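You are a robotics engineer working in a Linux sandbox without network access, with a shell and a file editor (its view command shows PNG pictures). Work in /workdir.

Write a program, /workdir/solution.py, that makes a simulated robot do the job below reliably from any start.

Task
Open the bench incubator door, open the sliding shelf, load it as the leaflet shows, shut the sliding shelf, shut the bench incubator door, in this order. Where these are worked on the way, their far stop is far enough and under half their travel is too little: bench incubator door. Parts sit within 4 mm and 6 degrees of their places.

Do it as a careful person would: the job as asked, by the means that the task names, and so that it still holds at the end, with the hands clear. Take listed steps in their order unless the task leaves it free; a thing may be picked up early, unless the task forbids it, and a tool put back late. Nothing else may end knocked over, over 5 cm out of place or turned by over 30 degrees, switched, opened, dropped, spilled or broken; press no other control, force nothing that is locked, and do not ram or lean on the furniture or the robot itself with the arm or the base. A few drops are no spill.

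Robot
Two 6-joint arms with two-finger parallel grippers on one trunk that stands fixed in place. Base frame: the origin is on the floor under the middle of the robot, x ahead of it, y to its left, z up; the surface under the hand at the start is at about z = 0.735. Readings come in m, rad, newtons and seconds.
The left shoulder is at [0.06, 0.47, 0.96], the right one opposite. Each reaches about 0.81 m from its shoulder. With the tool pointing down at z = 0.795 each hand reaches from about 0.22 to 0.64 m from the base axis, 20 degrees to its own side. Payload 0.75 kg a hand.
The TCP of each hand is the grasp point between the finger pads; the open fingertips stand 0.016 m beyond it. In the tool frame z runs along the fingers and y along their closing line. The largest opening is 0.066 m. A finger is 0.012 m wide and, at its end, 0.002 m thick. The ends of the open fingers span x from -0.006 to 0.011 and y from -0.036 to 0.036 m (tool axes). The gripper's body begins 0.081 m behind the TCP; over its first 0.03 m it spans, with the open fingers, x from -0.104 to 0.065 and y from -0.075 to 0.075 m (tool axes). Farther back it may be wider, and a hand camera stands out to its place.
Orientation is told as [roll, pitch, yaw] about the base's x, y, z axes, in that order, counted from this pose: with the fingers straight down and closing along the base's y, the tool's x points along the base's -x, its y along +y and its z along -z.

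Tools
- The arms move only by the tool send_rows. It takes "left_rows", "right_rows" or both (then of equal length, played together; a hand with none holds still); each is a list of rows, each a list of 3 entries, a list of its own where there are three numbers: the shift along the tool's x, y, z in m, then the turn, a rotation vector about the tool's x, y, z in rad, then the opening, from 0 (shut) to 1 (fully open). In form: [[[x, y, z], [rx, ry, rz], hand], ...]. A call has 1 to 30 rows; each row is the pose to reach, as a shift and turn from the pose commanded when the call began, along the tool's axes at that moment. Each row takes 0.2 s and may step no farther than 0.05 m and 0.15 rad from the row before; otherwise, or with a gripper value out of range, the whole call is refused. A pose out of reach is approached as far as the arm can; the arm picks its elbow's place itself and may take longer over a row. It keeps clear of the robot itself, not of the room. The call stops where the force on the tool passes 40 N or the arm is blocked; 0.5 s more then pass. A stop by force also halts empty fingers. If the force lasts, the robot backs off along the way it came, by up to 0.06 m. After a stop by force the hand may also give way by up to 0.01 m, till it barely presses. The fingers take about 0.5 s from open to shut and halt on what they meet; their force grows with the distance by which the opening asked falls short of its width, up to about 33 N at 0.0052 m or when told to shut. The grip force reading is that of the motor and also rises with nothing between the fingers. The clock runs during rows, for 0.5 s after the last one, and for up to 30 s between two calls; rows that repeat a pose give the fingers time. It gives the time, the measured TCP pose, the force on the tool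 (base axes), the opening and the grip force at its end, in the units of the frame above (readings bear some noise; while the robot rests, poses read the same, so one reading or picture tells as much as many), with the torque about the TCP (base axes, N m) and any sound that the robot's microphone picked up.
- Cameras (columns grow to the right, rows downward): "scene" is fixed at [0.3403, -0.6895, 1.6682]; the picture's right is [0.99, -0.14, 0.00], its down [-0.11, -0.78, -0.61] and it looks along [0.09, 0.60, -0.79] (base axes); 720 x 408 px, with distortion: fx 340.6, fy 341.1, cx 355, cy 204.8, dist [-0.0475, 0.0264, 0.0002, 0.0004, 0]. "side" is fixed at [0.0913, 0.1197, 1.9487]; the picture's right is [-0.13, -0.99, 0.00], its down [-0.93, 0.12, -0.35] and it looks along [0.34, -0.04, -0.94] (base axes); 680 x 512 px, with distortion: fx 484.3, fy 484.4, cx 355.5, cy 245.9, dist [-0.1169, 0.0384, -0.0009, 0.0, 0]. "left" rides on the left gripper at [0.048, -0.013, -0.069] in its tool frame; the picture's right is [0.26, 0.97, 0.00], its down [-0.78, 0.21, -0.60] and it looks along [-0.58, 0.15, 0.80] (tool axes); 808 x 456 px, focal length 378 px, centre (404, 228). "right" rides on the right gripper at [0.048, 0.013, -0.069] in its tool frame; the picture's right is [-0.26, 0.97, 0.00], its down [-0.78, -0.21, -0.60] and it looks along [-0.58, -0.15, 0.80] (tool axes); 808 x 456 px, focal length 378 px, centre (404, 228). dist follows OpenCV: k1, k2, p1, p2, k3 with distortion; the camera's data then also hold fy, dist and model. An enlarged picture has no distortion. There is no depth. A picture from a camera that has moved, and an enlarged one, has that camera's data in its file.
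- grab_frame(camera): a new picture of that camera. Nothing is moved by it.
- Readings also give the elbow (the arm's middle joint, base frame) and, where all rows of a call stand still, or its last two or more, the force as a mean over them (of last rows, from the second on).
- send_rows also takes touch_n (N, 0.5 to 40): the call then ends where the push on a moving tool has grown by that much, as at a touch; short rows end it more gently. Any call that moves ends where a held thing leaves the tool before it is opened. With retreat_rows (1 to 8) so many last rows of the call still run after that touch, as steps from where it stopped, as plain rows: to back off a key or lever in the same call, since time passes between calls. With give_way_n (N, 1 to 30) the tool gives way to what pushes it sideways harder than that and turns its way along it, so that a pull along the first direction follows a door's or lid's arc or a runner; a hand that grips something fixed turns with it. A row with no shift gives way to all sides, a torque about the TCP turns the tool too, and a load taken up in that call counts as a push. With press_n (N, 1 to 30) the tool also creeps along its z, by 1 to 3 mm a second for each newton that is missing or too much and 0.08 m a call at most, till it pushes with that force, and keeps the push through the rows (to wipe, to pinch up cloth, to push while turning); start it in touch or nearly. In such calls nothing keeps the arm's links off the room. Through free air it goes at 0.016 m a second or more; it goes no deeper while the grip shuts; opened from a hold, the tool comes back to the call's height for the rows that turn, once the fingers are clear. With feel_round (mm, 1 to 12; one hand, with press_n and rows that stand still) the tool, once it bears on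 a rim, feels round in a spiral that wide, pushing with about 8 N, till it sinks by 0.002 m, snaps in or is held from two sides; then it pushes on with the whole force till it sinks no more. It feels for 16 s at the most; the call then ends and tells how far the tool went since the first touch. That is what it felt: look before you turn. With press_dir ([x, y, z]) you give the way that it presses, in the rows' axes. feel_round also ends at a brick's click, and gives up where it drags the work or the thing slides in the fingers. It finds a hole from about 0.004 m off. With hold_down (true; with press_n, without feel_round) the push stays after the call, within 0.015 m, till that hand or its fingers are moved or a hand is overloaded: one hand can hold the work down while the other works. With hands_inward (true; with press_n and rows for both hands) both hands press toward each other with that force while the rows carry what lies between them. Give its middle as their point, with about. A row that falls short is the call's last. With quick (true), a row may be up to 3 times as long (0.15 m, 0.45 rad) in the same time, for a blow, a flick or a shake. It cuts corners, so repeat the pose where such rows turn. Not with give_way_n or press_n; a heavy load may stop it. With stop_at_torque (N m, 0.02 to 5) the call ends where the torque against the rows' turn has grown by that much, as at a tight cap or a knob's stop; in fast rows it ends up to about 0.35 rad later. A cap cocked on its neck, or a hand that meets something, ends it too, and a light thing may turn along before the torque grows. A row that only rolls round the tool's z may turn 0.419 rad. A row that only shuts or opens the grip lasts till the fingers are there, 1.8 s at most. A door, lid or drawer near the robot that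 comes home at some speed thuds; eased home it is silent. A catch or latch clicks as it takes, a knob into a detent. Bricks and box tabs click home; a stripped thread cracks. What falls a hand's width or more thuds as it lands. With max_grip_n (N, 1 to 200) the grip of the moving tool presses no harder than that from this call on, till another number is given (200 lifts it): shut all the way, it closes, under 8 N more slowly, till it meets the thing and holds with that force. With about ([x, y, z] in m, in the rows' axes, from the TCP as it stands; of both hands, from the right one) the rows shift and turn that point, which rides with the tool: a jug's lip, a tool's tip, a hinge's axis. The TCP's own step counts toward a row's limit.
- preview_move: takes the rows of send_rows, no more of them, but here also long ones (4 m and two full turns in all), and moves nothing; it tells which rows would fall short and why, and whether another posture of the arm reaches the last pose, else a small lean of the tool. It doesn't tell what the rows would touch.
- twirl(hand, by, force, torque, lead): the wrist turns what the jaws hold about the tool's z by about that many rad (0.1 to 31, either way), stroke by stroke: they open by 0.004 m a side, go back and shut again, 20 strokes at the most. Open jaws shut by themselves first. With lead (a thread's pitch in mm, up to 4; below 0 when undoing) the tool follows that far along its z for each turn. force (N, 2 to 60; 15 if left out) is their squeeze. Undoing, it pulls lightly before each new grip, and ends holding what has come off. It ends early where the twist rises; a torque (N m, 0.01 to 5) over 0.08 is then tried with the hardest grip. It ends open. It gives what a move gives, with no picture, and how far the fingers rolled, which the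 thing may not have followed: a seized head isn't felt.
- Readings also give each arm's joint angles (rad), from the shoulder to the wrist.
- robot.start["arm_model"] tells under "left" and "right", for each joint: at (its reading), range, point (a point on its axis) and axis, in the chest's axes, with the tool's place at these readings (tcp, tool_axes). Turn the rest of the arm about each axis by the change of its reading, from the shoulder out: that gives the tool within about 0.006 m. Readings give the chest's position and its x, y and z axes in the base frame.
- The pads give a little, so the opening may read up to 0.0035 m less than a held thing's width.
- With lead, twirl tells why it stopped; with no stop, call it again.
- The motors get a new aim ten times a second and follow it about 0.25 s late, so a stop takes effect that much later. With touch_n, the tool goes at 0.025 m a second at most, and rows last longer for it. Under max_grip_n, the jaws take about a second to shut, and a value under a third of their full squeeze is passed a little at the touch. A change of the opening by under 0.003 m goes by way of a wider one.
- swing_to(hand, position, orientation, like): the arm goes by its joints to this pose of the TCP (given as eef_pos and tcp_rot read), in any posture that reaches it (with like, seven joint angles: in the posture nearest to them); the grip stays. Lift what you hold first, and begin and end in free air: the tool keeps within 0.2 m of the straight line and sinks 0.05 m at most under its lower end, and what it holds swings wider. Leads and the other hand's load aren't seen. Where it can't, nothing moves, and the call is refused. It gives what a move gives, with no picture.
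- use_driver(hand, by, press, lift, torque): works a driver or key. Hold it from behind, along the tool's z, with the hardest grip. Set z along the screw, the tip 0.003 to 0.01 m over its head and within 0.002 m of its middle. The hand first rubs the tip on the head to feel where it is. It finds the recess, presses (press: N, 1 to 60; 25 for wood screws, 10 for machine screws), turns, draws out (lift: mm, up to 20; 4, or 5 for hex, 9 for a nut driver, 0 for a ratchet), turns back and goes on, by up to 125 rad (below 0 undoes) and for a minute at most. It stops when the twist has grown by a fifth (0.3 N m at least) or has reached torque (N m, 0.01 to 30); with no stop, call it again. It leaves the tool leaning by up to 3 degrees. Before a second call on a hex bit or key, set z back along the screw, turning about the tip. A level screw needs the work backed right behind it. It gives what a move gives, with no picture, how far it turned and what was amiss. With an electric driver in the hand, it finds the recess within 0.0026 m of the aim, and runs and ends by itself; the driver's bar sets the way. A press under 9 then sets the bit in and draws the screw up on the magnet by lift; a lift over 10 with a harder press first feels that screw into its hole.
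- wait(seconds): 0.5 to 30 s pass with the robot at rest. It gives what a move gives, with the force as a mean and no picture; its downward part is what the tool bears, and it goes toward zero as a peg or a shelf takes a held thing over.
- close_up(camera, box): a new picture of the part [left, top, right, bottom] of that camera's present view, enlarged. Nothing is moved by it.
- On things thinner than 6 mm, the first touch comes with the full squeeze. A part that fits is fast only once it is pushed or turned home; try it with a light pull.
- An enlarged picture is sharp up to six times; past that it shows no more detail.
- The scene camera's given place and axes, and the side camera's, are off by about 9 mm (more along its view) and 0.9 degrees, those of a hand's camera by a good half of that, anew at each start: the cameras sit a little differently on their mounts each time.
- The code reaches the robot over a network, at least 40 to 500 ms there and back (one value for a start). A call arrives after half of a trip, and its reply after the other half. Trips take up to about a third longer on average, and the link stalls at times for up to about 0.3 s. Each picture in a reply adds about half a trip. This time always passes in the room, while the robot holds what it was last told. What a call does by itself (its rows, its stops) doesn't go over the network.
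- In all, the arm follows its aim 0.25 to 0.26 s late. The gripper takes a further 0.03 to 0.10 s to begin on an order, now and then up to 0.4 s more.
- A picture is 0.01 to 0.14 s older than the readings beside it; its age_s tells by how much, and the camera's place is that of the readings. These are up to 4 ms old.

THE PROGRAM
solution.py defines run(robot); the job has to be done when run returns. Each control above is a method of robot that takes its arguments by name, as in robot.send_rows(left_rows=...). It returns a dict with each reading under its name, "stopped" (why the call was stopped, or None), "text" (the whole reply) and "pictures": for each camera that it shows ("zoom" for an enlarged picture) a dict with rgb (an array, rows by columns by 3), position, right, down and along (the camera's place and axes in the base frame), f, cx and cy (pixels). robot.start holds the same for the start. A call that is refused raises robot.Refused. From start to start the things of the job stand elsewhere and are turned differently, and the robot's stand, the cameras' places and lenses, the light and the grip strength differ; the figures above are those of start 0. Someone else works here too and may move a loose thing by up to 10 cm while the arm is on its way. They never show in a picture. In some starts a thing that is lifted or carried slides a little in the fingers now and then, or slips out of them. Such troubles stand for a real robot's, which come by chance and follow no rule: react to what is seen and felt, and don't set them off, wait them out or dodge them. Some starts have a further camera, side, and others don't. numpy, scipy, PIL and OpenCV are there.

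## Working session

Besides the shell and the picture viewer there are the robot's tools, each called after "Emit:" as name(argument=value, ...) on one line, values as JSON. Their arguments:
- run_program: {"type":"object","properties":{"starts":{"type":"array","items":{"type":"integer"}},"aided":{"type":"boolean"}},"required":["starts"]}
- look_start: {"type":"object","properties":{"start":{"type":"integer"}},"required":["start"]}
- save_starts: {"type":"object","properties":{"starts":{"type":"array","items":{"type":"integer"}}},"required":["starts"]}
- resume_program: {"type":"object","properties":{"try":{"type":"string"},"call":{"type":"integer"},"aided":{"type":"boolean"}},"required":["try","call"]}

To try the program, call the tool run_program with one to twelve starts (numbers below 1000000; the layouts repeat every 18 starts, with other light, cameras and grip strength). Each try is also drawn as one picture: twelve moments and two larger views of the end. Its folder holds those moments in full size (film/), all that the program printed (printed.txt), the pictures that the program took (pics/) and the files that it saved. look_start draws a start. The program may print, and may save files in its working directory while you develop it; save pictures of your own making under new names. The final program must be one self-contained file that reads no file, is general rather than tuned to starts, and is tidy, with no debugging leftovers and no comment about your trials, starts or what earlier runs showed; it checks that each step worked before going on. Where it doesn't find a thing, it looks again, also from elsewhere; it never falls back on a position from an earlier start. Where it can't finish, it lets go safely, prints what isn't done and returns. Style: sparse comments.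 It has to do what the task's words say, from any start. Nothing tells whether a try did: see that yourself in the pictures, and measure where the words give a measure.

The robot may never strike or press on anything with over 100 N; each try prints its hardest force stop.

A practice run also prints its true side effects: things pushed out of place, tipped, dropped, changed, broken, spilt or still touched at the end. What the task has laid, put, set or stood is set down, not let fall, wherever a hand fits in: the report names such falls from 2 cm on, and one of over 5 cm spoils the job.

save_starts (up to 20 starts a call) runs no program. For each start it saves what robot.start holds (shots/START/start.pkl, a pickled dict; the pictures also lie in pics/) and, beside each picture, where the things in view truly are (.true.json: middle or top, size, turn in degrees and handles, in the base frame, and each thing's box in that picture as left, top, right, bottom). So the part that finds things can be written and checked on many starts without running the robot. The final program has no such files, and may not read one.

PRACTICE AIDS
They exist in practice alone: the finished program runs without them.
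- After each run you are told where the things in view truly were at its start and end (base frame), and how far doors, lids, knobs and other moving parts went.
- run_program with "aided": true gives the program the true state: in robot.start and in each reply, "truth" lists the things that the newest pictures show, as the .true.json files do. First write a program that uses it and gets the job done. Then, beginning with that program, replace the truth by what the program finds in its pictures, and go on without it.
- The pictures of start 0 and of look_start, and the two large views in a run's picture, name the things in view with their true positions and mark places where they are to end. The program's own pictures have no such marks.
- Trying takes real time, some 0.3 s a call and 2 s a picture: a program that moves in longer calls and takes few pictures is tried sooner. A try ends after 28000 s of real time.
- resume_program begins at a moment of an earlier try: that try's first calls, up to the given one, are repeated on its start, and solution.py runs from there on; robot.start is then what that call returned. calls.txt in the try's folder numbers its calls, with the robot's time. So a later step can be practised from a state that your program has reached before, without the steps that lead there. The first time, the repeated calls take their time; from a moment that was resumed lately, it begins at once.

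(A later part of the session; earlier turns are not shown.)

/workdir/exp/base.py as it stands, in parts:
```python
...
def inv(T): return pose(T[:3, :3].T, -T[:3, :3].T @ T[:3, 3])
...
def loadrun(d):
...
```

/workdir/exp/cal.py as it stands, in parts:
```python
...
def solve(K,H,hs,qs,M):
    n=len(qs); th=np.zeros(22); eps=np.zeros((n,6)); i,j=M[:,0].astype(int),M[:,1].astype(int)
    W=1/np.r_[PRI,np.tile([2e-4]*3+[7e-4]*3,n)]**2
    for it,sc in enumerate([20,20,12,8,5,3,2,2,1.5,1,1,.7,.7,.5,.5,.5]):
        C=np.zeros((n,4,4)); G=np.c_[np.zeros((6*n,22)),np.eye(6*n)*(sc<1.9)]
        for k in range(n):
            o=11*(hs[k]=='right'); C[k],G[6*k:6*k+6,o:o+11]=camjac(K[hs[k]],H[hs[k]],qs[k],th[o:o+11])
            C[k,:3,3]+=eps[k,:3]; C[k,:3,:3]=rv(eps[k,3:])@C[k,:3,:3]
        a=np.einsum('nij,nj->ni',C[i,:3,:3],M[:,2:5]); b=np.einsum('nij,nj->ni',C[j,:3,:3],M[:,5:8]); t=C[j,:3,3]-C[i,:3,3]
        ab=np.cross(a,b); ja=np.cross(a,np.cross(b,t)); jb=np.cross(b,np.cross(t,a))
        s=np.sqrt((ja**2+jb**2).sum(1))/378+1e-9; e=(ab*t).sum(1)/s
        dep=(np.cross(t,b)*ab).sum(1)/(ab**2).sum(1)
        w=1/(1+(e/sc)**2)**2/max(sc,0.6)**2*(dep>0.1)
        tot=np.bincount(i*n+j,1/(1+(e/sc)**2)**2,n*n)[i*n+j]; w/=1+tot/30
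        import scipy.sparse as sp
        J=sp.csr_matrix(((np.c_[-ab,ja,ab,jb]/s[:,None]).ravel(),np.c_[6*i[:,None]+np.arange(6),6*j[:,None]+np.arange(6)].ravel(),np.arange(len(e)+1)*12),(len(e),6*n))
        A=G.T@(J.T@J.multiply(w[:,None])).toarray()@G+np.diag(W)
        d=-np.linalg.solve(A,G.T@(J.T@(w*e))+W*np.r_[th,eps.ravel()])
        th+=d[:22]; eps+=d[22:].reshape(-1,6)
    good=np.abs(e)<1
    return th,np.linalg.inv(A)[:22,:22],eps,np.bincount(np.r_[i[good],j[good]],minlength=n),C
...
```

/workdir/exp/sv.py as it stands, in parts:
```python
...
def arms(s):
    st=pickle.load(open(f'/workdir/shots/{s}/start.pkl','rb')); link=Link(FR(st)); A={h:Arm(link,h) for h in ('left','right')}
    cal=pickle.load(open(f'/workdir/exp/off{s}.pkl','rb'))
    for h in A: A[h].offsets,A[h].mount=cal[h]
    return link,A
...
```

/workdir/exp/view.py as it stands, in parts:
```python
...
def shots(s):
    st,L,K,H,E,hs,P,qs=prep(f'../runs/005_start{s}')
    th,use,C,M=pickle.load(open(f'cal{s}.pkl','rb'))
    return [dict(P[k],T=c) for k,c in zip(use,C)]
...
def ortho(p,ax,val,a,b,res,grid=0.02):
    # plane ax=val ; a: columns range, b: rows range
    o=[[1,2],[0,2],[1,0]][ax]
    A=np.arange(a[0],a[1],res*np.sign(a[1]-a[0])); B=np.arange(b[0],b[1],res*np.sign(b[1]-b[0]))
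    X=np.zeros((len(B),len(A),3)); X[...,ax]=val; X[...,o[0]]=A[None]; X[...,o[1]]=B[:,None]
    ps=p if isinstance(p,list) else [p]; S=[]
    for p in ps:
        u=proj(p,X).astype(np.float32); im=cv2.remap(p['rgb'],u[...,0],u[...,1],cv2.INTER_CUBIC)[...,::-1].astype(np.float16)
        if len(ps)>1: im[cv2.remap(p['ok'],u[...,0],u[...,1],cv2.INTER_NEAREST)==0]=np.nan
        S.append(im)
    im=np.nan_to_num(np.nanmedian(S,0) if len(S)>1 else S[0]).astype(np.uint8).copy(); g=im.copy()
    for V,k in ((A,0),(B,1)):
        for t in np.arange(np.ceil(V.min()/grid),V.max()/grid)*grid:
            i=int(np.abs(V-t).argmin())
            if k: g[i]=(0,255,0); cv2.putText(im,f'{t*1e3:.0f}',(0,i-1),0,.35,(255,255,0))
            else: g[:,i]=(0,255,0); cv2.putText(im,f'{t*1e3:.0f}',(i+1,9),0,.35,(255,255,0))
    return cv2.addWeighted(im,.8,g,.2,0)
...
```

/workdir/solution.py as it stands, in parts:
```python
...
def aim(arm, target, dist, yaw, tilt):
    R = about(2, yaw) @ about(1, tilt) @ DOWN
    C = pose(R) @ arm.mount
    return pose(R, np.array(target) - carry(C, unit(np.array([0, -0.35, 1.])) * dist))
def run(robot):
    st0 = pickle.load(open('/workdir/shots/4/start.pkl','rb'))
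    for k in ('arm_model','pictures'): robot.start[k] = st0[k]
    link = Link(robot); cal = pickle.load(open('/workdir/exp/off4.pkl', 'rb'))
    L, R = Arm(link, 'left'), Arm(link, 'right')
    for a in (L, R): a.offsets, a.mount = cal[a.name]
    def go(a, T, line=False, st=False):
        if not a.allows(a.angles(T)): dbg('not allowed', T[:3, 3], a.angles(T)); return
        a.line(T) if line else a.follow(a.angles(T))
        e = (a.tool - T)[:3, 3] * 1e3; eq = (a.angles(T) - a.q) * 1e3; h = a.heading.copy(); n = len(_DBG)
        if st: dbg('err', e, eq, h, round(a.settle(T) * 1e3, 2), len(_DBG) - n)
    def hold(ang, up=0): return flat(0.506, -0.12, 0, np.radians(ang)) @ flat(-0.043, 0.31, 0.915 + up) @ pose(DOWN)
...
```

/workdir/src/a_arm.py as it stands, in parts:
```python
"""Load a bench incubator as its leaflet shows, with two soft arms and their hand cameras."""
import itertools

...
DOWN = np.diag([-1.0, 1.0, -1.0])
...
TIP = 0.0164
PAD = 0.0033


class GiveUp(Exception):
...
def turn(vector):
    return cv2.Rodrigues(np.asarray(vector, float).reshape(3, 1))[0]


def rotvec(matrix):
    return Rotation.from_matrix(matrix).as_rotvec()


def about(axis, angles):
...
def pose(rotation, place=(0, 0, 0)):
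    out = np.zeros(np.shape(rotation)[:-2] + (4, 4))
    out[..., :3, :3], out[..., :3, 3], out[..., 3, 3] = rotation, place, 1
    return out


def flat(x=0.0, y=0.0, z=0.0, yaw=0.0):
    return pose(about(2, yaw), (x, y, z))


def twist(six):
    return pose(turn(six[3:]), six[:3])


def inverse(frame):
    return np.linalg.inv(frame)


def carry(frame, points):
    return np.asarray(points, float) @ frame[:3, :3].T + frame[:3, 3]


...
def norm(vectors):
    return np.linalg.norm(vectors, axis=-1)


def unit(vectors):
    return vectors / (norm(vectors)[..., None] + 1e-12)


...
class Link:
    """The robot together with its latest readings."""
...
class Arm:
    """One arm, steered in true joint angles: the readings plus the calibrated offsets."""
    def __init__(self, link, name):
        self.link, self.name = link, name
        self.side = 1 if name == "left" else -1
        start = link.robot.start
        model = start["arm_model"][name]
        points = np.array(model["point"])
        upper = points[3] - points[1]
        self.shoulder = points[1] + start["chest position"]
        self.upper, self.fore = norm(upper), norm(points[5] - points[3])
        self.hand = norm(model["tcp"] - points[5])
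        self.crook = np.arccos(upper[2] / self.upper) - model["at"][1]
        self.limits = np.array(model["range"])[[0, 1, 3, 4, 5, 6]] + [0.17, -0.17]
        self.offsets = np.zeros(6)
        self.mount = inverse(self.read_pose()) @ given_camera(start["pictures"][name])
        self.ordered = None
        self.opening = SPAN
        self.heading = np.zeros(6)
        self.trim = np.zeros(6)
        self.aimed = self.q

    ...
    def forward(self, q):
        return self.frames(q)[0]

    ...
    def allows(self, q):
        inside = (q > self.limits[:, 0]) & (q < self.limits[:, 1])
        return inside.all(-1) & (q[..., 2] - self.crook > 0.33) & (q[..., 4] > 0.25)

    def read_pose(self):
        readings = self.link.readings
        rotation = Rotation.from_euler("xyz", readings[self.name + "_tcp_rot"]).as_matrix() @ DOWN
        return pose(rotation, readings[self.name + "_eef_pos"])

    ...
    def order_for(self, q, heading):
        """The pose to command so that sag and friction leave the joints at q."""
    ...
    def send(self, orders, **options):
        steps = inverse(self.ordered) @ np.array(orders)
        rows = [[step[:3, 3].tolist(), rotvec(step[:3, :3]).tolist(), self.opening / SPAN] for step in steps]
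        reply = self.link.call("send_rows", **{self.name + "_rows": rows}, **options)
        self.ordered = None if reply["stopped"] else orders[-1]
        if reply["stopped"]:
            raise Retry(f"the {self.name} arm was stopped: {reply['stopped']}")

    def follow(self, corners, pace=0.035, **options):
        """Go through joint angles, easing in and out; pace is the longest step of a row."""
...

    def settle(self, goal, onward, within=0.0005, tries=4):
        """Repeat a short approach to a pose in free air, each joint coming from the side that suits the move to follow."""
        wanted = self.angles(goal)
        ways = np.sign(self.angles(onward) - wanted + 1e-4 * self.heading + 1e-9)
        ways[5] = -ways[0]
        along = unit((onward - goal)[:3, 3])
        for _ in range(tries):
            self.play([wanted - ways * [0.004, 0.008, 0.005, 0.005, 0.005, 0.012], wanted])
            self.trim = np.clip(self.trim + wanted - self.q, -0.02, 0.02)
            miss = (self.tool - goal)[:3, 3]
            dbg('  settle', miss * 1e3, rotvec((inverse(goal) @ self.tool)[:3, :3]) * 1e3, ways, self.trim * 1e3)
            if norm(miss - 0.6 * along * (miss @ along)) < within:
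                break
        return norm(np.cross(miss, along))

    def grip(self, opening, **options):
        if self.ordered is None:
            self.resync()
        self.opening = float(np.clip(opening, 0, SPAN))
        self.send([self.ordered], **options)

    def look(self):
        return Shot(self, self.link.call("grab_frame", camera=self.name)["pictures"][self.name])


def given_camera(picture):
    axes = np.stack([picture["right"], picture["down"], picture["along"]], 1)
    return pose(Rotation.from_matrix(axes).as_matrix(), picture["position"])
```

```bash
cd /workdir
python3 - <<'E'
s=open('src/a_arm.py').read()
a=s.index('    def settle('); b=s.index('    def grip(')
s=s[:a]+'''    def aim(self, goal, point):
        """Trim the wrist so that the shoulder alone takes a point of the hand to its place at goal.

        The heavy joints stick and slip, so they rest; a fading shake frees the light ones of friction.
        Returns the joint angles at which the point arrives.
        """
        self.aimed, self.heading = self.q, np.zeros(6)
        for left in range(4, -1, -1):
            q = self.q
            for _ in range(2):
                tool, points, axes = self.frames(q)
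                here = carry(tool, point)
                effect = np.c_[np.cross(axes, here - points), 0.05 * axes[:, 2]].T * [0, 1, 0, 1, 1, 1]
                error = np.r_[carry(goal, point) - here, 0.05 * rotvec(goal[:3, :3] @ tool[:3, :3].T)[2]]
                q = q + np.linalg.solve(effect.T @ effect + 1e-5 * np.eye(6), effect.T @ error)
            change = np.clip((q - self.q) * WRIST, -0.05, 0.05)
            dbg('   aim', effect @ change * 1e3, (q - self.q) * 1e3)  # DEV
            if not left or norm(effect @ change) < 0.00045:
                return q
            self.trim += self.aimed - self.q
            self.aimed = self.q + change
            self.send([self.order_for(self.aimed + WRIST * shake / 1000, self.heading)
                       for shake in (13, -13, 10, -10, 7, -6, 4, 0)])

'''+s[b:]
s=s.replace("PAD = 0.0033\n","PAD = 0.0033\nWRIST = np.array([0, 0, 0, 1, 1, 1])\n")
s=s.replace('''        self.mount = inverse(self.read_pose()) @ given_camera(start["pictures"][name])
''','''        self.mount = self.given_mount = inverse(self.read_pose()) @ given_camera(start["pictures"][name])
''')
s=s.rstrip()+"\n"
open('src/a_arm.py','w').write(s)
E
cat > src/b_solid.py <<'E'


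# ---------------------------------------------------------------- solids

CORNERS = np.array(list(itertools.product((-1, 1), repeat=3)), float)[:, ::-1]


def block(x, y, z, frame=np.eye(4)):
    """The eight corners of a box, from its limits in mm."""
    limits = np.array([x, y, z]) / 1000
    return carry(frame, limits.mean(1) + CORNERS * np.ptp(limits, axis=1) / 2)[None]


def loft(*sections):
    """Solids between rectangles (z, x from, x to, y from, y to) in mm."""
    rings = [[(x, y, z) for y in (y0, y1) for x in (x0, x1)] for z, x0, x1, y0, y1 in sections]
    return np.array([a + b for a, b in zip(rings, rings[1:])]) / 1000


def join(*solids):
    return np.concatenate([np.zeros((0, 8, 3)), *solids])


FINGER = loft((16.4, -1.7, 8.5, 0, 2), (-52, -23, 30, 0, 25), (-75, -17, 24, 0, 25))
PALM = join(loft((-75, -20, 19, -75, 75), (-97.5, -27, 19, -75, 75)),
            loft((-97, -38, 14, -15, 15), (-133, -42, 18, -18, 18)),
            loft((-92, -106, -80, -21, 21), (-137, -106, -30, -21, 21)),
            loft((-68, 44, 62, -25, -3), (-91, 19, 65, -26, 0)))
WRIST_LINK = block((-40, 22), (-25, 25), (-24, 67))
FOREARM = block((-27, 27), (-27, 27), (-330, 26))


def fingers(gap):
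    one = FINGER + [0, gap / 2, 0]
    return join(one, one * [1, -1, 1])


def arm_solids(arm, q, gap, load=join()):
    """The solids of hand, load and forearm for each row of q."""
    tool, points, axes = arm.frames(q)
    groups = [(tool, join(fingers(gap), PALM * [1, arm.side, 1], load))]
    for along, solid in ((axes[:, 5], WRIST_LINK), (axes[:, 3], FOREARM)):
        groups.append((pose(np.stack([np.cross(axes[:, 4], along), axes[:, 4], along], -1), points[:, 5]), solid))
    return np.concatenate([solids @ np.swapaxes(frames[:, None, :3, :3], -1, -2) + frames[:, None, None, :3, 3]
                           for frames, solids in groups], 1)


def box_axes(boxes):
    edges = boxes[:, [1, 2, 4]] - boxes[:, :1]
    return boxes.mean(1), unit(edges), norm(edges) / 2


def clearance(solids, boxes, enough=0.02):
    """For each group of convex solids, its separation from the nearest box (below zero: overlap)."""
    result = np.full(len(solids), enough)
    low, high = solids.min(2), solids.max(2)
    close = np.ones(solids.shape[:2] + (len(boxes),), bool)
    for axis in range(3):
        close &= low[..., axis, None] < boxes[..., axis].max(1) + enough
        close &= high[..., axis, None] > boxes[..., axis].min(1) - enough
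    middles, axes, halves = box_axes(boxes)
    pairs = np.argwhere(close)
    for first in range(0, len(pairs), 3000):
        group, part, box = pairs[first:first + 3000].T
        local = (solids[group, part] - middles[box, None]) @ np.swapaxes(axes[box], 1, 2)
        square = (np.maximum(local.min(1), -local.max(1)) - halves[box]).max(1)
        near = square < enough
        local, half = local[near], halves[box[near]]
        edges = local[:, [1, 2, 4, 5, 6, 7]] - local[:, [0, 0, 0, 1, 2, 3]]
        faces = np.cross(edges[:, [0, 0, 0, 1, 1]], edges[:, [1, 2, 5, 2, 5]])
        ways = unit(np.concatenate([faces, np.cross(edges[:, :, None], np.eye(3)).reshape(-1, 18, 3) + 1e-8], 1))
        spans = local @ np.swapaxes(ways, 1, 2)
        apart = np.maximum(spans.min(1), -spans.max(1)) - (np.abs(ways) @ half[:, :, None])[..., 0]
        np.minimum.at(result, group[near], np.maximum(square[near], apart.max(1, initial=-1)))
    return result


def hidden(eye, points, boxes):
    """Which points have a box between them and the eye."""
    middles, axes, halves = box_axes(boxes)
    start = np.einsum("bij,bj->bi", axes, eye - middles)[:, None]
    rays = (points - eye) @ np.swapaxes(axes, 1, 2) + 1e-12
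    reach = np.abs((halves[:, None] - 0.0003) / rays)
    enter, leave = (-start / rays - reach).max(2), (-start / rays + reach).min(2)
    return ((enter < leave) & (enter > 0) & (enter < 1)).any(0)
E
cat > src/c_vision.py <<'E'


# ---------------------------------------------------------------- pictures

class Shot:
    """A picture of a hand camera with the place it was taken from."""

    def __init__(self, arm, picture):
        self.arm, self.rgb, self.gap = arm, picture["rgb"], arm.gap
        self.focal, self.centre = picture["f"], np.array([picture["cx"], picture["cy"]]) - 0.5
        self.given = given_camera(picture)
        self.given_mount = inverse(arm.read_pose()) @ self.given
        self.locate()

    def locate(self):
        self.read = self.arm.angles(self.given @ inverse(self.arm.given_mount))
        self.tool = self.arm.forward(self.read + self.arm.offsets)
        self.camera = self.tool @ self.arm.mount
        self.eye = self.camera[:3, 3]
        self.free = np.zeros(self.rgb.shape[:2], np.uint8)
        self.free[3:-3, 3:-3] = 1
        for finger in fingers(self.gap)[::2]:
            hull = cv2.convexHull(self.project(carry(self.tool, finger)).astype(np.int32))
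            cv2.fillConvexPoly(self.free, hull, 0)
            cv2.polylines(self.free, [hull], True, 0, 9)

    def project(self, points):
        local = (points - self.eye) @ self.camera[:3, :3]
        return local[..., :2] / np.maximum(local[..., 2:], 0.002) * self.focal + self.centre

    def rays(self, pixels):
        return unit(np.c_[(pixels - self.centre) / self.focal, np.ones(len(pixels))])

    def on_level(self, pixels, height):
        rays = self.rays(pixels) @ self.camera[:3, :3].T
        return self.eye + rays * (height - self.eye[2]) / np.minimum(rays[:, 2:], -0.01)

    def shows(self, points, blockers=join()):
        pixels = np.clip(self.project(points), 0, np.array(self.free.shape[::-1]) - 1).astype(int)
        seen = self.free[pixels[:, 1], pixels[:, 0]] > 0
        seen[seen] = ~hidden(self.eye, points[seen], blockers)
        return seen

    def colours(self, pixels):
        pixels = pixels.astype(np.float32)
        return cv2.remap(self.rgb, pixels[..., 0], pixels[..., 1], cv2.INTER_LINEAR,
                         borderMode=cv2.BORDER_REPLICATE).astype(np.float32)


def edge(first, last, one, other, rim=True, radius=0.0, step=3.0):
    """Samples along an edge (mm) between two faces: point, tangent, both normals, (rim only, rounding)."""
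    first, last = np.array(first, float), np.array(last, float)
    count = max(1, round(norm(last - first) / step))
    points = first + (last - first) * (np.arange(count)[:, None] + 0.5) / count
    return np.array([[point / 1000, unit(last - first), one, other, (rim, radius / 1000, 0)] for point in points])


def prism(corners, low, high, radius=0.0, step=3.0, lid=False):
    """Edges of an upright prism. Only its silhouette counts, and with lid its whole top outline."""
    corners = np.array(corners, float)
    sides = unit(np.roll(corners, -1, 0) - corners)
    normals = np.c_[sides[:, 1], -sides[:, 0], np.zeros(len(corners))]
    mitres = (normals + np.roll(normals, 1, 0))[:, :2]
    corners = corners - 2 * radius * mitres / norm(mitres)[:, None] ** 2
    low, high, parts = low + radius, high - radius, []
    for a, b, normal, before in zip(corners, np.roll(corners, -1, 0), normals, np.roll(normals, 1, 0)):
        parts.append(edge([*a, high], [*b, high], (0, 0, 1), normal, not lid, radius, step))
        if high > low:
            parts.append(edge([*a, low], [*b, low], (0, 0, -1), normal, True, radius, step))
            parts.append(edge([*a, low], [*a, high], normal, before, True, radius, step))
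    return np.concatenate(parts)


def outline(corners, height, step=3.0):
    return prism(corners, height, height, step=step, lid=True)


def rectangle(length, width, x=0.0, y=0.0):
    return np.array([(-1, -1), (1, -1), (1, 1), (-1, 1)]) * [length / 2, width / 2] + [x, y]


def circle(radius, x=0.0, y=0.0, count=36):
    angles = np.arange(count) * 2 * np.pi / count
    return np.c_[np.cos(angles), np.sin(angles)] * radius / np.cos(np.pi / count) + [x, y]


def moved(frame, edges):
    out = edges.copy()
    out[:, :4] = edges[:, :4] @ frame[:3, :3].T
    out[:, 0] += frame[:3, 3]
    return out


def trace(edges, shots, basis, reach, blockers):
    """Contrast across each visible edge sample, and how the sample moves as the basis frame is twisted."""
    steps = np.arange(-reach - 1, reach + 2)
    profiles, effects = [np.zeros((0, 2 * reach + 1))], [np.zeros((0, 6))]
    for shot in shots:
        facing = (edges[:, 2:4] * (shot.eye - edges[:, :1])).sum(2) > 0
        seen = edges[np.where(edges[:, 4, 0] > 0, facing[:, 0] != facing[:, 1], facing.any(1))]
        seen = seen[shot.shows(seen[:, 0], blockers)]
        sight = unit(seen[:, 0] - shot.eye)
        across = np.cross(seen[:, 1], sight)
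        seen, across = seen[norm(across) > 0.3], unit(across[norm(across) > 0.3])
        if not len(seen):
            continue
        across *= np.where((across * (seen[:, 2] + seen[:, 3])).sum(1, keepdims=True) < 0, -1, 1)
        points = seen[:, 0] + across * seen[:, 4, 1:2]
        pixels = shot.project(points)
        along = unit(shot.project(points + 1e-4 * seen[:, 1]) - pixels)
        normal = along[:, ::-1] * [1, -1]
        scale = ((shot.project(points + 1e-4 * across) - pixels) * normal).sum(1, keepdims=True) / 1e-4
        line = pixels[:, None] + (normal * np.sign(scale))[:, None] * steps[:, None]
        strip = sum(shot.colours(line + along[:, None] * aside) for aside in (-2, -1, 0, 1, 2)) / 5
        profiles.append(norm(strip[:, 2:] - strip[:, :-2]))
        effects.append(np.abs(scale) * np.c_[across @ basis[:3, :3],
                                             np.cross(points - basis[:3, 3], across) @ basis[:3, :3]])
    return np.concatenate(profiles), np.concatenate(effects)


def nearest_peaks(profiles, expected, width):
    """For each profile, the place of the clearest peak near the expected one, and its weight."""
    before, here, after = profiles[:, :-2], profiles[:, 1:-1], profiles[:, 2:]
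    places = np.arange(here.shape[1]) - here.shape[1] // 2 + (after - before) / np.maximum(
        2 * (2 * here - before - after), 1e-6)
    weights = ((here >= before) & (here > after)) * here ** 2 / (here ** 2 + 12 ** 2)
    weights = weights / (1 + ((places - expected[:, None]) / width) ** 2) ** 2
    best = (np.arange(len(here)), weights.argmax(1))
    return np.where(weights[best] > 0, places[best], 0), weights[best]


class Fit:
    """The pose near a guess at which a model's edges match the pictures.

    spread gives how far off the guess may be (three shifts, three turns) in the axes of basis.
    """

    def __init__(self, edges, guess, shots, spread, blockers=join(), basis=None):
        self.frame, self.basis = guess, guess if basis is None else basis
        self.spread, self.change = np.array(spread, float) + 1e-7, np.zeros(6)
        profiles, effects = trace(moved(guess, edges), shots, self.basis, 36, blockers)
        self.count, self.support = len(effects), 0.0
        if self.count < 12:
            return
        self.shift(self.search(profiles, effects))
        for widths in ((2.5, 2, 1.5), (1.5, 1.2, 1.2)):
            profiles, effects = trace(moved(self.frame, edges), shots, self.basis, 5, blockers)
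            step, prior = np.zeros(6), np.diag(9 / self.spread ** 2)
            for width in widths:
                places, weights = nearest_peaks(profiles, effects @ step, width)
                self.firmness = effects.T * weights @ effects
                self.pull = effects.T * weights @ places
                step = np.linalg.solve(self.firmness + prior, self.pull - prior @ self.change)
            self.pull -= self.firmness @ step
            self.shift(step)
        self.count, self.support = len(weights), weights.sum() / (len(weights) + 5)

    def shift(self, step):
        after = self.basis @ twist(step)
        self.frame, self.basis = after @ inverse(self.basis) @ self.frame, after
        self.change += step

    def search(self, profiles, effects):
        random = np.random.default_rng(0)
        some = random.permutation(len(effects))[:350]
        profiles, effects = profiles[some], effects[some].astype(np.float32)
        crests = (profiles >= ndimage.maximum_filter1d(profiles, 3)) * profiles / (profiles + 30) * (profiles > 8)
        places = np.arange(crests.shape[1])
        best = np.zeros((1, 6))
        for size, width, count in ((1, 2.5, 3000), (0.25, 1.6, 1500), (0.08, 1.0, 800)):
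            smooth = np.max([np.roll(crests, k, 1) * np.exp(-(k / width) ** 2 / 2) for k in range(-6, 7)], 0)
            smooth[:, [0, -1]] = 0.15
            trials = best[np.arange(count) % len(best)] + random.uniform(-size, size, (count, 6)) * self.spread
            trials = np.vstack([best, trials]).astype(np.float32)
            index = np.clip(trials @ effects.T + (len(places) / 2), 0, places[-1]).astype(np.int32)
            scores = smooth[np.arange(len(effects)), index].mean(1)
            scores *= 1 - 0.03 * ((trials / self.spread) ** 2).mean(1)
            best = trials[np.argsort(-scores)[:12]]
        return best[0].astype(float)
E
cat > src/d_calib.py <<'E'


# ---------------------------------------------------------------- calibration

FINGER_EDGES = (((0, 0.07, 16.4), (7, 0.07, 16.4)), ((-2.32, 0.07, 13), (-9.51, 0.07, -25)),
                ((9.05, 2.98, 13), (14.09, 13.85, -12)))
FAULTS = [0.02, 0.015, 0.015, 0.05, 0.05, 0.05, 0.008, 0.008, 0.008, 0.012, 0.012, 0.012]


def features(shot):
    grey = cv2.cvtColor(shot.rgb, cv2.COLOR_RGB2GRAY)
    dark = cv2.morphologyEx((grey < 60).astype(np.uint8), cv2.MORPH_OPEN, np.ones((15, 15)))
    sift = cv2.SIFT_create(700, contrastThreshold=0.02, enable_precise_upscale=True)
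    keys, codes = sift.detectAndCompute(grey, 1 - cv2.dilate(dark, np.ones((19, 19))))
    small = [i for i, key in enumerate(keys) if key.size < 14]
    if len(small) < 2:
        return np.zeros((2, 3)), np.zeros((2, 128))
    return shot.rays(np.array([keys[i].pt for i in small])), unit(np.sqrt(codes[small]))


def matches(shots):
    """Pairs of rays that look at the same spot: both pictures' numbers, then both rays."""
    found, rows = [features(shot) for shot in shots], []
    for i, j in itertools.combinations(range(len(shots)), 2):
        likeness = found[i][1] @ found[j][1].T
        a, b = np.arange(len(likeness)), likeness.argmax(1)
        top, mutual = likeness[a, b], likeness.argmax(0)[b] == a
        likeness[a, b] = 0
        sure = mutual & (1 - top < 0.6 * (1 - likeness.max(1)))
        rows.append(np.c_[np.tile([i, j], (sure.sum(), 1)), found[i][0][sure], found[j][0][b[sure]]])
    rows = np.concatenate(rows)
    return rows[:, 0].astype(int), rows[:, 1].astype(int), rows[:, 2:5], rows[:, 5:]


def finger_fit(arm, shots):
    """How the fingers, the only sharp thing in the mean of an arm's pictures, lie before its camera."""
    mean = copy.copy(shots[0])
    mean.rgb = (sum(shot.rgb.astype(np.float32) for shot in shots) / len(shots)).astype(np.uint8)
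    half = 500 * np.mean([shot.gap for shot in shots])
    mean.free = np.pad(np.ones_like(mean.free)[8:-8, 8:-8], 8)
    edges = np.concatenate([edge(*((np.array(line) + [0, half, 0]) * [1, side, 1]), (0, 0, -1), (0, 0, -1), False, 0, 1)
                            for line in FINGER_EDGES for side in (1, -1)])
    return Fit(edges, mean.tool, [mean], [0.003, 0.003, 0.005, 0.003, 0.003, 0.01], basis=mean.camera)


class Calibration:
    """Finds joint offsets and camera mounts that make matched rays meet."""

    def __init__(self, arms, shots):
        self.arms, self.shots = arms, shots
        self.pairs = matches(shots)
        self.values = np.zeros(24 + 6 * len(shots))
        self.firmness = np.diag(np.r_[FAULTS * 2, np.tile([1.5e-4] * 3 + [5e-4] * 3, len(shots))] ** -2.0)
        self.pull = np.zeros(len(self.values))
        for arm in arms:
            mounts = np.mean([shot.given_mount for shot in self.of(arm)], 0)
            arm.given_mount = pose(Rotation.from_matrix(mounts[:3, :3]).as_matrix(), mounts[:3, 3])
        self.apply()
        self.solve((30, 20, 20, 12, 8, 5, 3, 2, 2, 1.5, 1, 1))
        for number, arm in enumerate(arms):
            fit, part = finger_fit(arm, self.of(arm)), slice(12 * number + 6, 12 * number + 12)
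            dbg('fingers', arm.name, round(fit.support, 2), fit.change * 1e3)  # DEV
            if fit.support > 0.6:
                soften = np.linalg.inv(np.eye(6) + fit.firmness @ np.diag([1.5e-4] * 3 + [1e-3] * 3) ** 2)
                self.firmness[part, part] += soften @ fit.firmness
                self.pull[part] = soften @ (fit.firmness @ (self.values[part] - fit.change) - fit.pull)
        self.solve((1.5, 1, 0.7, 0.7, 0.5, 0.5))

    def of(self, arm):
        return [shot for shot in self.shots if shot.arm is arm]

    def apply(self):
        for arm, faults in zip(self.arms, self.values[:24].reshape(2, 12)):
            arm.offsets, arm.mount = faults[:6].copy(), arm.given_mount @ twist(faults[6:])
        for shot in self.shots:
            shot.locate()

    def cameras(self, loose):
        """Each picture's camera pose, and how these follow from the unknowns."""
        count = len(self.shots)
        cameras, effect = np.zeros((count, 4, 4)), np.c_[np.zeros((6 * count, 24)), np.eye(6 * count) * loose]
        for k, (shot, own) in enumerate(zip(self.shots, self.values[24:].reshape(-1, 6))):
            _, points, axes = shot.arm.frames(shot.read + shot.arm.offsets)
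            first = 12 * self.arms.index(shot.arm)
            effect[6 * k:6 * k + 6, first:first + 12] = np.c_[np.c_[np.cross(axes, shot.eye - points), axes].T,
                                                              np.kron(np.eye(2), shot.camera[:3, :3])]
            cameras[k] = pose(turn(own[3:]) @ shot.camera[:3, :3], shot.eye + own[:3])
        return cameras, effect

    def solve(self, widths):
        i, j, first, second = self.pairs
        count, six = len(self.shots), np.arange(6)
        for width in widths:
            cameras, effect = self.cameras(width < 1.9)
            a = np.einsum("nij,nj->ni", cameras[i, :3, :3], first)
            b = np.einsum("nij,nj->ni", cameras[j, :3, :3], second)
            base, plane = cameras[j, :3, 3] - cameras[i, :3, 3], np.cross(a, b)
            turn_a, turn_b = np.cross(a, np.cross(b, base)), np.cross(b, np.cross(base, a))
            pixel = np.hypot(norm(turn_a), norm(turn_b)) / self.shots[0].focal + 1e-9
            misses = (plane * base).sum(1) / pixel
            ahead = (np.cross(base, b) * plane).sum(1) > 0.12 * norm(plane) ** 2
            weights = ahead / (1 + (misses / width) ** 2) ** 2
            weights /= (1 + np.bincount(i * count + j, weights)[i * count + j] / 30) * max(width, 0.6) ** 2
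            slopes = sparse.csr_matrix(((np.c_[-plane, turn_a, plane, turn_b] / pixel[:, None]).ravel(),
                                        np.c_[6 * i[:, None] + six, 6 * j[:, None] + six].ravel(),
                                        12 * np.arange(len(i) + 1)), (len(i), 6 * count))
            firmness = effect.T @ (slopes.T @ slopes.multiply(weights[:, None])).toarray() @ effect + self.firmness
            self.values += np.linalg.solve(firmness, self.pull - self.firmness @ self.values
                                           - effect.T @ (slopes.T @ (weights * misses)))
            self.apply()
        self.doubt = np.sqrt(np.diag(np.linalg.inv(firmness))[:24])
        self.agreement = np.mean(np.abs(misses) < 1)
E
cat > exp/e8.py <<'E'


SURVEY = ((0.33, 0.99, 1.2, 0.15), (0.29, 1.04, 0.1, -0.4), (0.26, 0.95, -0.4, 0.0), (0.37, 1.04, -1.4, -0.15), (0.42, 1.05, -2.7, 0.15))
def survey_poses(arm):
    for row, y in enumerate((0.01, 0.15, 0.29, 0.43)):
        for x, z, yaw, pitch in SURVEY[::(-1) ** (row + 1)]:
            T = flat(x, arm.side * y, z, arm.side * (yaw + 0.2 * row - 0.3)) @ pose(about(1, pitch) @ DOWN)
            if arm.allows(arm.angles(T)): yield T
def run(robot):
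    link = Link(robot); arms = [Arm(link, 'left'), Arm(link, 'right')]; shots = []
    def park(a): a.follow(a.angles(flat(0.27, a.side * 0.45, 1.05) @ pose(DOWN)), 0.045)
    park(arms[1])
    for a in arms:
        for T in survey_poses(a):
            a.follow(a.angles(T), 0.045); shots.append(a.look())
        park(a)
    t = time.process_time(); c = Calibration(arms, shots)
    dbg(len(shots), time.process_time() - t, c.agreement, c.values[:24] * 1e3, c.doubt * 1e3, c.values[24:].reshape(-1, 6).std(0) * 1e3)
    pickle.dump({a.name: (a.offsets, a.mount, a.given_mount) for a in arms}, open('cal.pkl', 'wb'))
E
sed -i 's/^import itertools/import copy\nimport itertools/' src/a_arm.py
cat src/[a-d]_*.py exp/e8.py src/z_dev.py > solution.py
cat > exp/dv.py <<'E'
import sys,glob,pickle,os,time,json
sys.path.insert(0,'/workdir/exp')
from base import loadrun
for f in sorted(glob.glob('/workdir/src/[a-y]_*.py')): exec(compile(open(f).read(),f,'exec'))
np.set_printoptions(precision=2,suppress=True,linewidth=190)
def dbg(*a): print(*a)
class FR:
    def __init__(s,st): s.start=st
def mkarms(st):
    link=Link(FR(st)); return link,[Arm(link,h) for h in ('left','right')]
def start(s=4): return pickle.load(open(f'/workdir/shots/{s}/start.pkl','rb'))
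def load(d,cal=None):
    d=glob.glob(f'/workdir/runs/{d}')[0]; st,L=loadrun(d)
    if 'arm_model' not in st:
        s0=start(4); st['arm_model']=s0['arm_model']; st['pictures']=s0['pictures']
    link,A=mkarms(st); f=cal or d+'/cal.pkl'
    if os.path.exists(f):
        c=pickle.load(open(f,'rb'))
        for a in A: a.offsets,a.mount,a.given_mount=c[a.name]
    S=[]
    for n,e in enumerate(L):
        for c,p in e['reply']['pictures'].items():
            if e['args']['camera'] not in ('left','right'): continue
            link.readings=e['read']; s=Shot(A[e['args']['camera']=='right'],p); s.truth=e['reply'].get('truth'); s.call=n+1; s.file=p['file']; S.append(s)
    return A,S
def cat(ims,ax=1):
    m=max(i.shape[1-ax] for i in ims)
    return np.concatenate([np.pad(i,((0,(m-i.shape[0])*ax),(0,(m-i.shape[1])*(1-ax)),(0,0))) for i in ims],ax)
def grid(ims,n): return cat([cat(ims[i:i+n]) for i in range(0,len(ims),n)],0)
def save(im,n='a'): cv2.imwrite(f'/workdir/v/{n}.png',im[...,::-1])
def ortho(p,F,ax,val,a,b,res,g=0.01,gam=1):
    o=[[1,2],[0,2],[1,0]][ax]
    A=np.arange(a[0],a[1],res*np.sign(a[1]-a[0])); B=np.arange(b[0],b[1],res*np.sign(b[1]-b[0]))
    X=np.zeros((len(B),len(A),3)); X[...,ax]=val; X[...,o[0]]=A[None]; X[...,o[1]]=B[:,None]
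    u=p.project(carry(F,X)).astype(np.float32); im=cv2.remap((255*(p.rgb/255.)**gam).astype(np.uint8),u[...,0],u[...,1],cv2.INTER_CUBIC); G=im.copy()
    for V,k in ((A,0),(B,1)):
        for t in np.arange(np.ceil(V.min()/g),V.max()/g)*g:
            i=int(np.abs(V-t).argmin())
            if k: G[i]=(0,255,0); cv2.putText(im,f'{t*1e3:.0f}',(0,i-1),0,.35,(0,255,255))
            else: G[:,i]=(0,255,0); cv2.putText(im,f'{t*1e3:.0f}',(i+1,9),0,.35,(0,255,255))
    return cv2.addWeighted(im,.8,G,.2,0)
def visible(shot,edges,blockers=join()):
    facing = (edges[:, 2:4] * (shot.eye - edges[:, :1])).sum(2) > 0
    seen = edges[np.where(edges[:, 4, 0] > 0, facing[:, 0] != facing[:, 1], facing.any(1))]
    seen = seen[shot.shows(seen[:, 0], blockers)]
    ac=unit(np.cross(seen[:,1],unit(seen[:,0]-shot.eye))); ac*=np.where((ac*(seen[:,2]+seen[:,3])).sum(1,keepdims=True)<0,-1,1)
    return shot.project(seen[:,0]+ac*seen[:,4,1:2])
def overlay(shot,edges,size=400,blockers=join(),full=False,gam=.8):
    u=visible(shot,edges,blockers); al=shot.project(edges[:,0])
    if full or not len(u): c=np.array([404,228.]); k=size/808; W,H=size,size*456//808
    else:
        al=np.clip(al,0,[808,456]); c=(al.min(0)+al.max(0))/2; k=size/(np.ptp(al,axis=0).max()*1.25+10); W=H=size
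    M=np.array([[k,0,W/2-k*c[0]],[0,k,H/2-k*c[1]]]); im=cv2.warpAffine((255*(shot.rgb/255.)**gam).astype(np.uint8),M,(W,H),flags=cv2.INTER_CUBIC)
    for p in u*k+M[:,2]: cv2.circle(im,tuple((p*16).astype(int)),12,(0,255,0),-1,cv2.LINE_AA,4)
    return im
E
cd exp; python3 - <<'E'
from dv import *
exec(open('e8.py').read())
link,A=mkarms(start())
for a in A[:1]:
    Q=np.array([a.angles(T) for T in survey_poses(a)]); print(len(Q))
    P=np.concatenate([np.linspace(x,y,8) for x,y in zip(Q,Q[1:])]); V=arm_solids(a,P,.066).reshape(-1,3)
    print(V.min(0),V.max(0),V[V[:,0]>.42].min(0))
sys.path.insert(0,'..')
for s in range(18):
    o={}
    for f in glob.glob(f'../shots/{s}/pics/*.true.json'):
        j=json.load(open(f)); j=j if isinstance(j,list) else j.get('things',j)
        for t in j:
            if 'leaflet' in str(t.get('name',t)): o=t
    print(s,{k:v for k,v in o.items() if k not in('box','name')})
E
```

```text
18
[-0.1  -0.07  0.93] [0.48 0.56 1.3 ] [0.42 0.04 1.03]
0 {}
1 {}
2 {}
3 {}
4 {}
5 {}
6 {'centre': [0.707, 0.473, 0.868], 'size': [0.42, 0.193, 0.265], 'yaw': -82.0, 'tilt': 0, 'foot_top_z': [0.735, 1.0]}
7 {}
8 {}
9 {}
10 {'centre': [0.64, 0.458, 0.868], 'size': [0.42, 0.193, 0.265], 'yaw': -86.0, 'tilt': 0, 'foot_top_z': [0.735, 1.0]}
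11 {}
12 {}
13 {}
14 {}
15 {}
16 {}
17 {}
```

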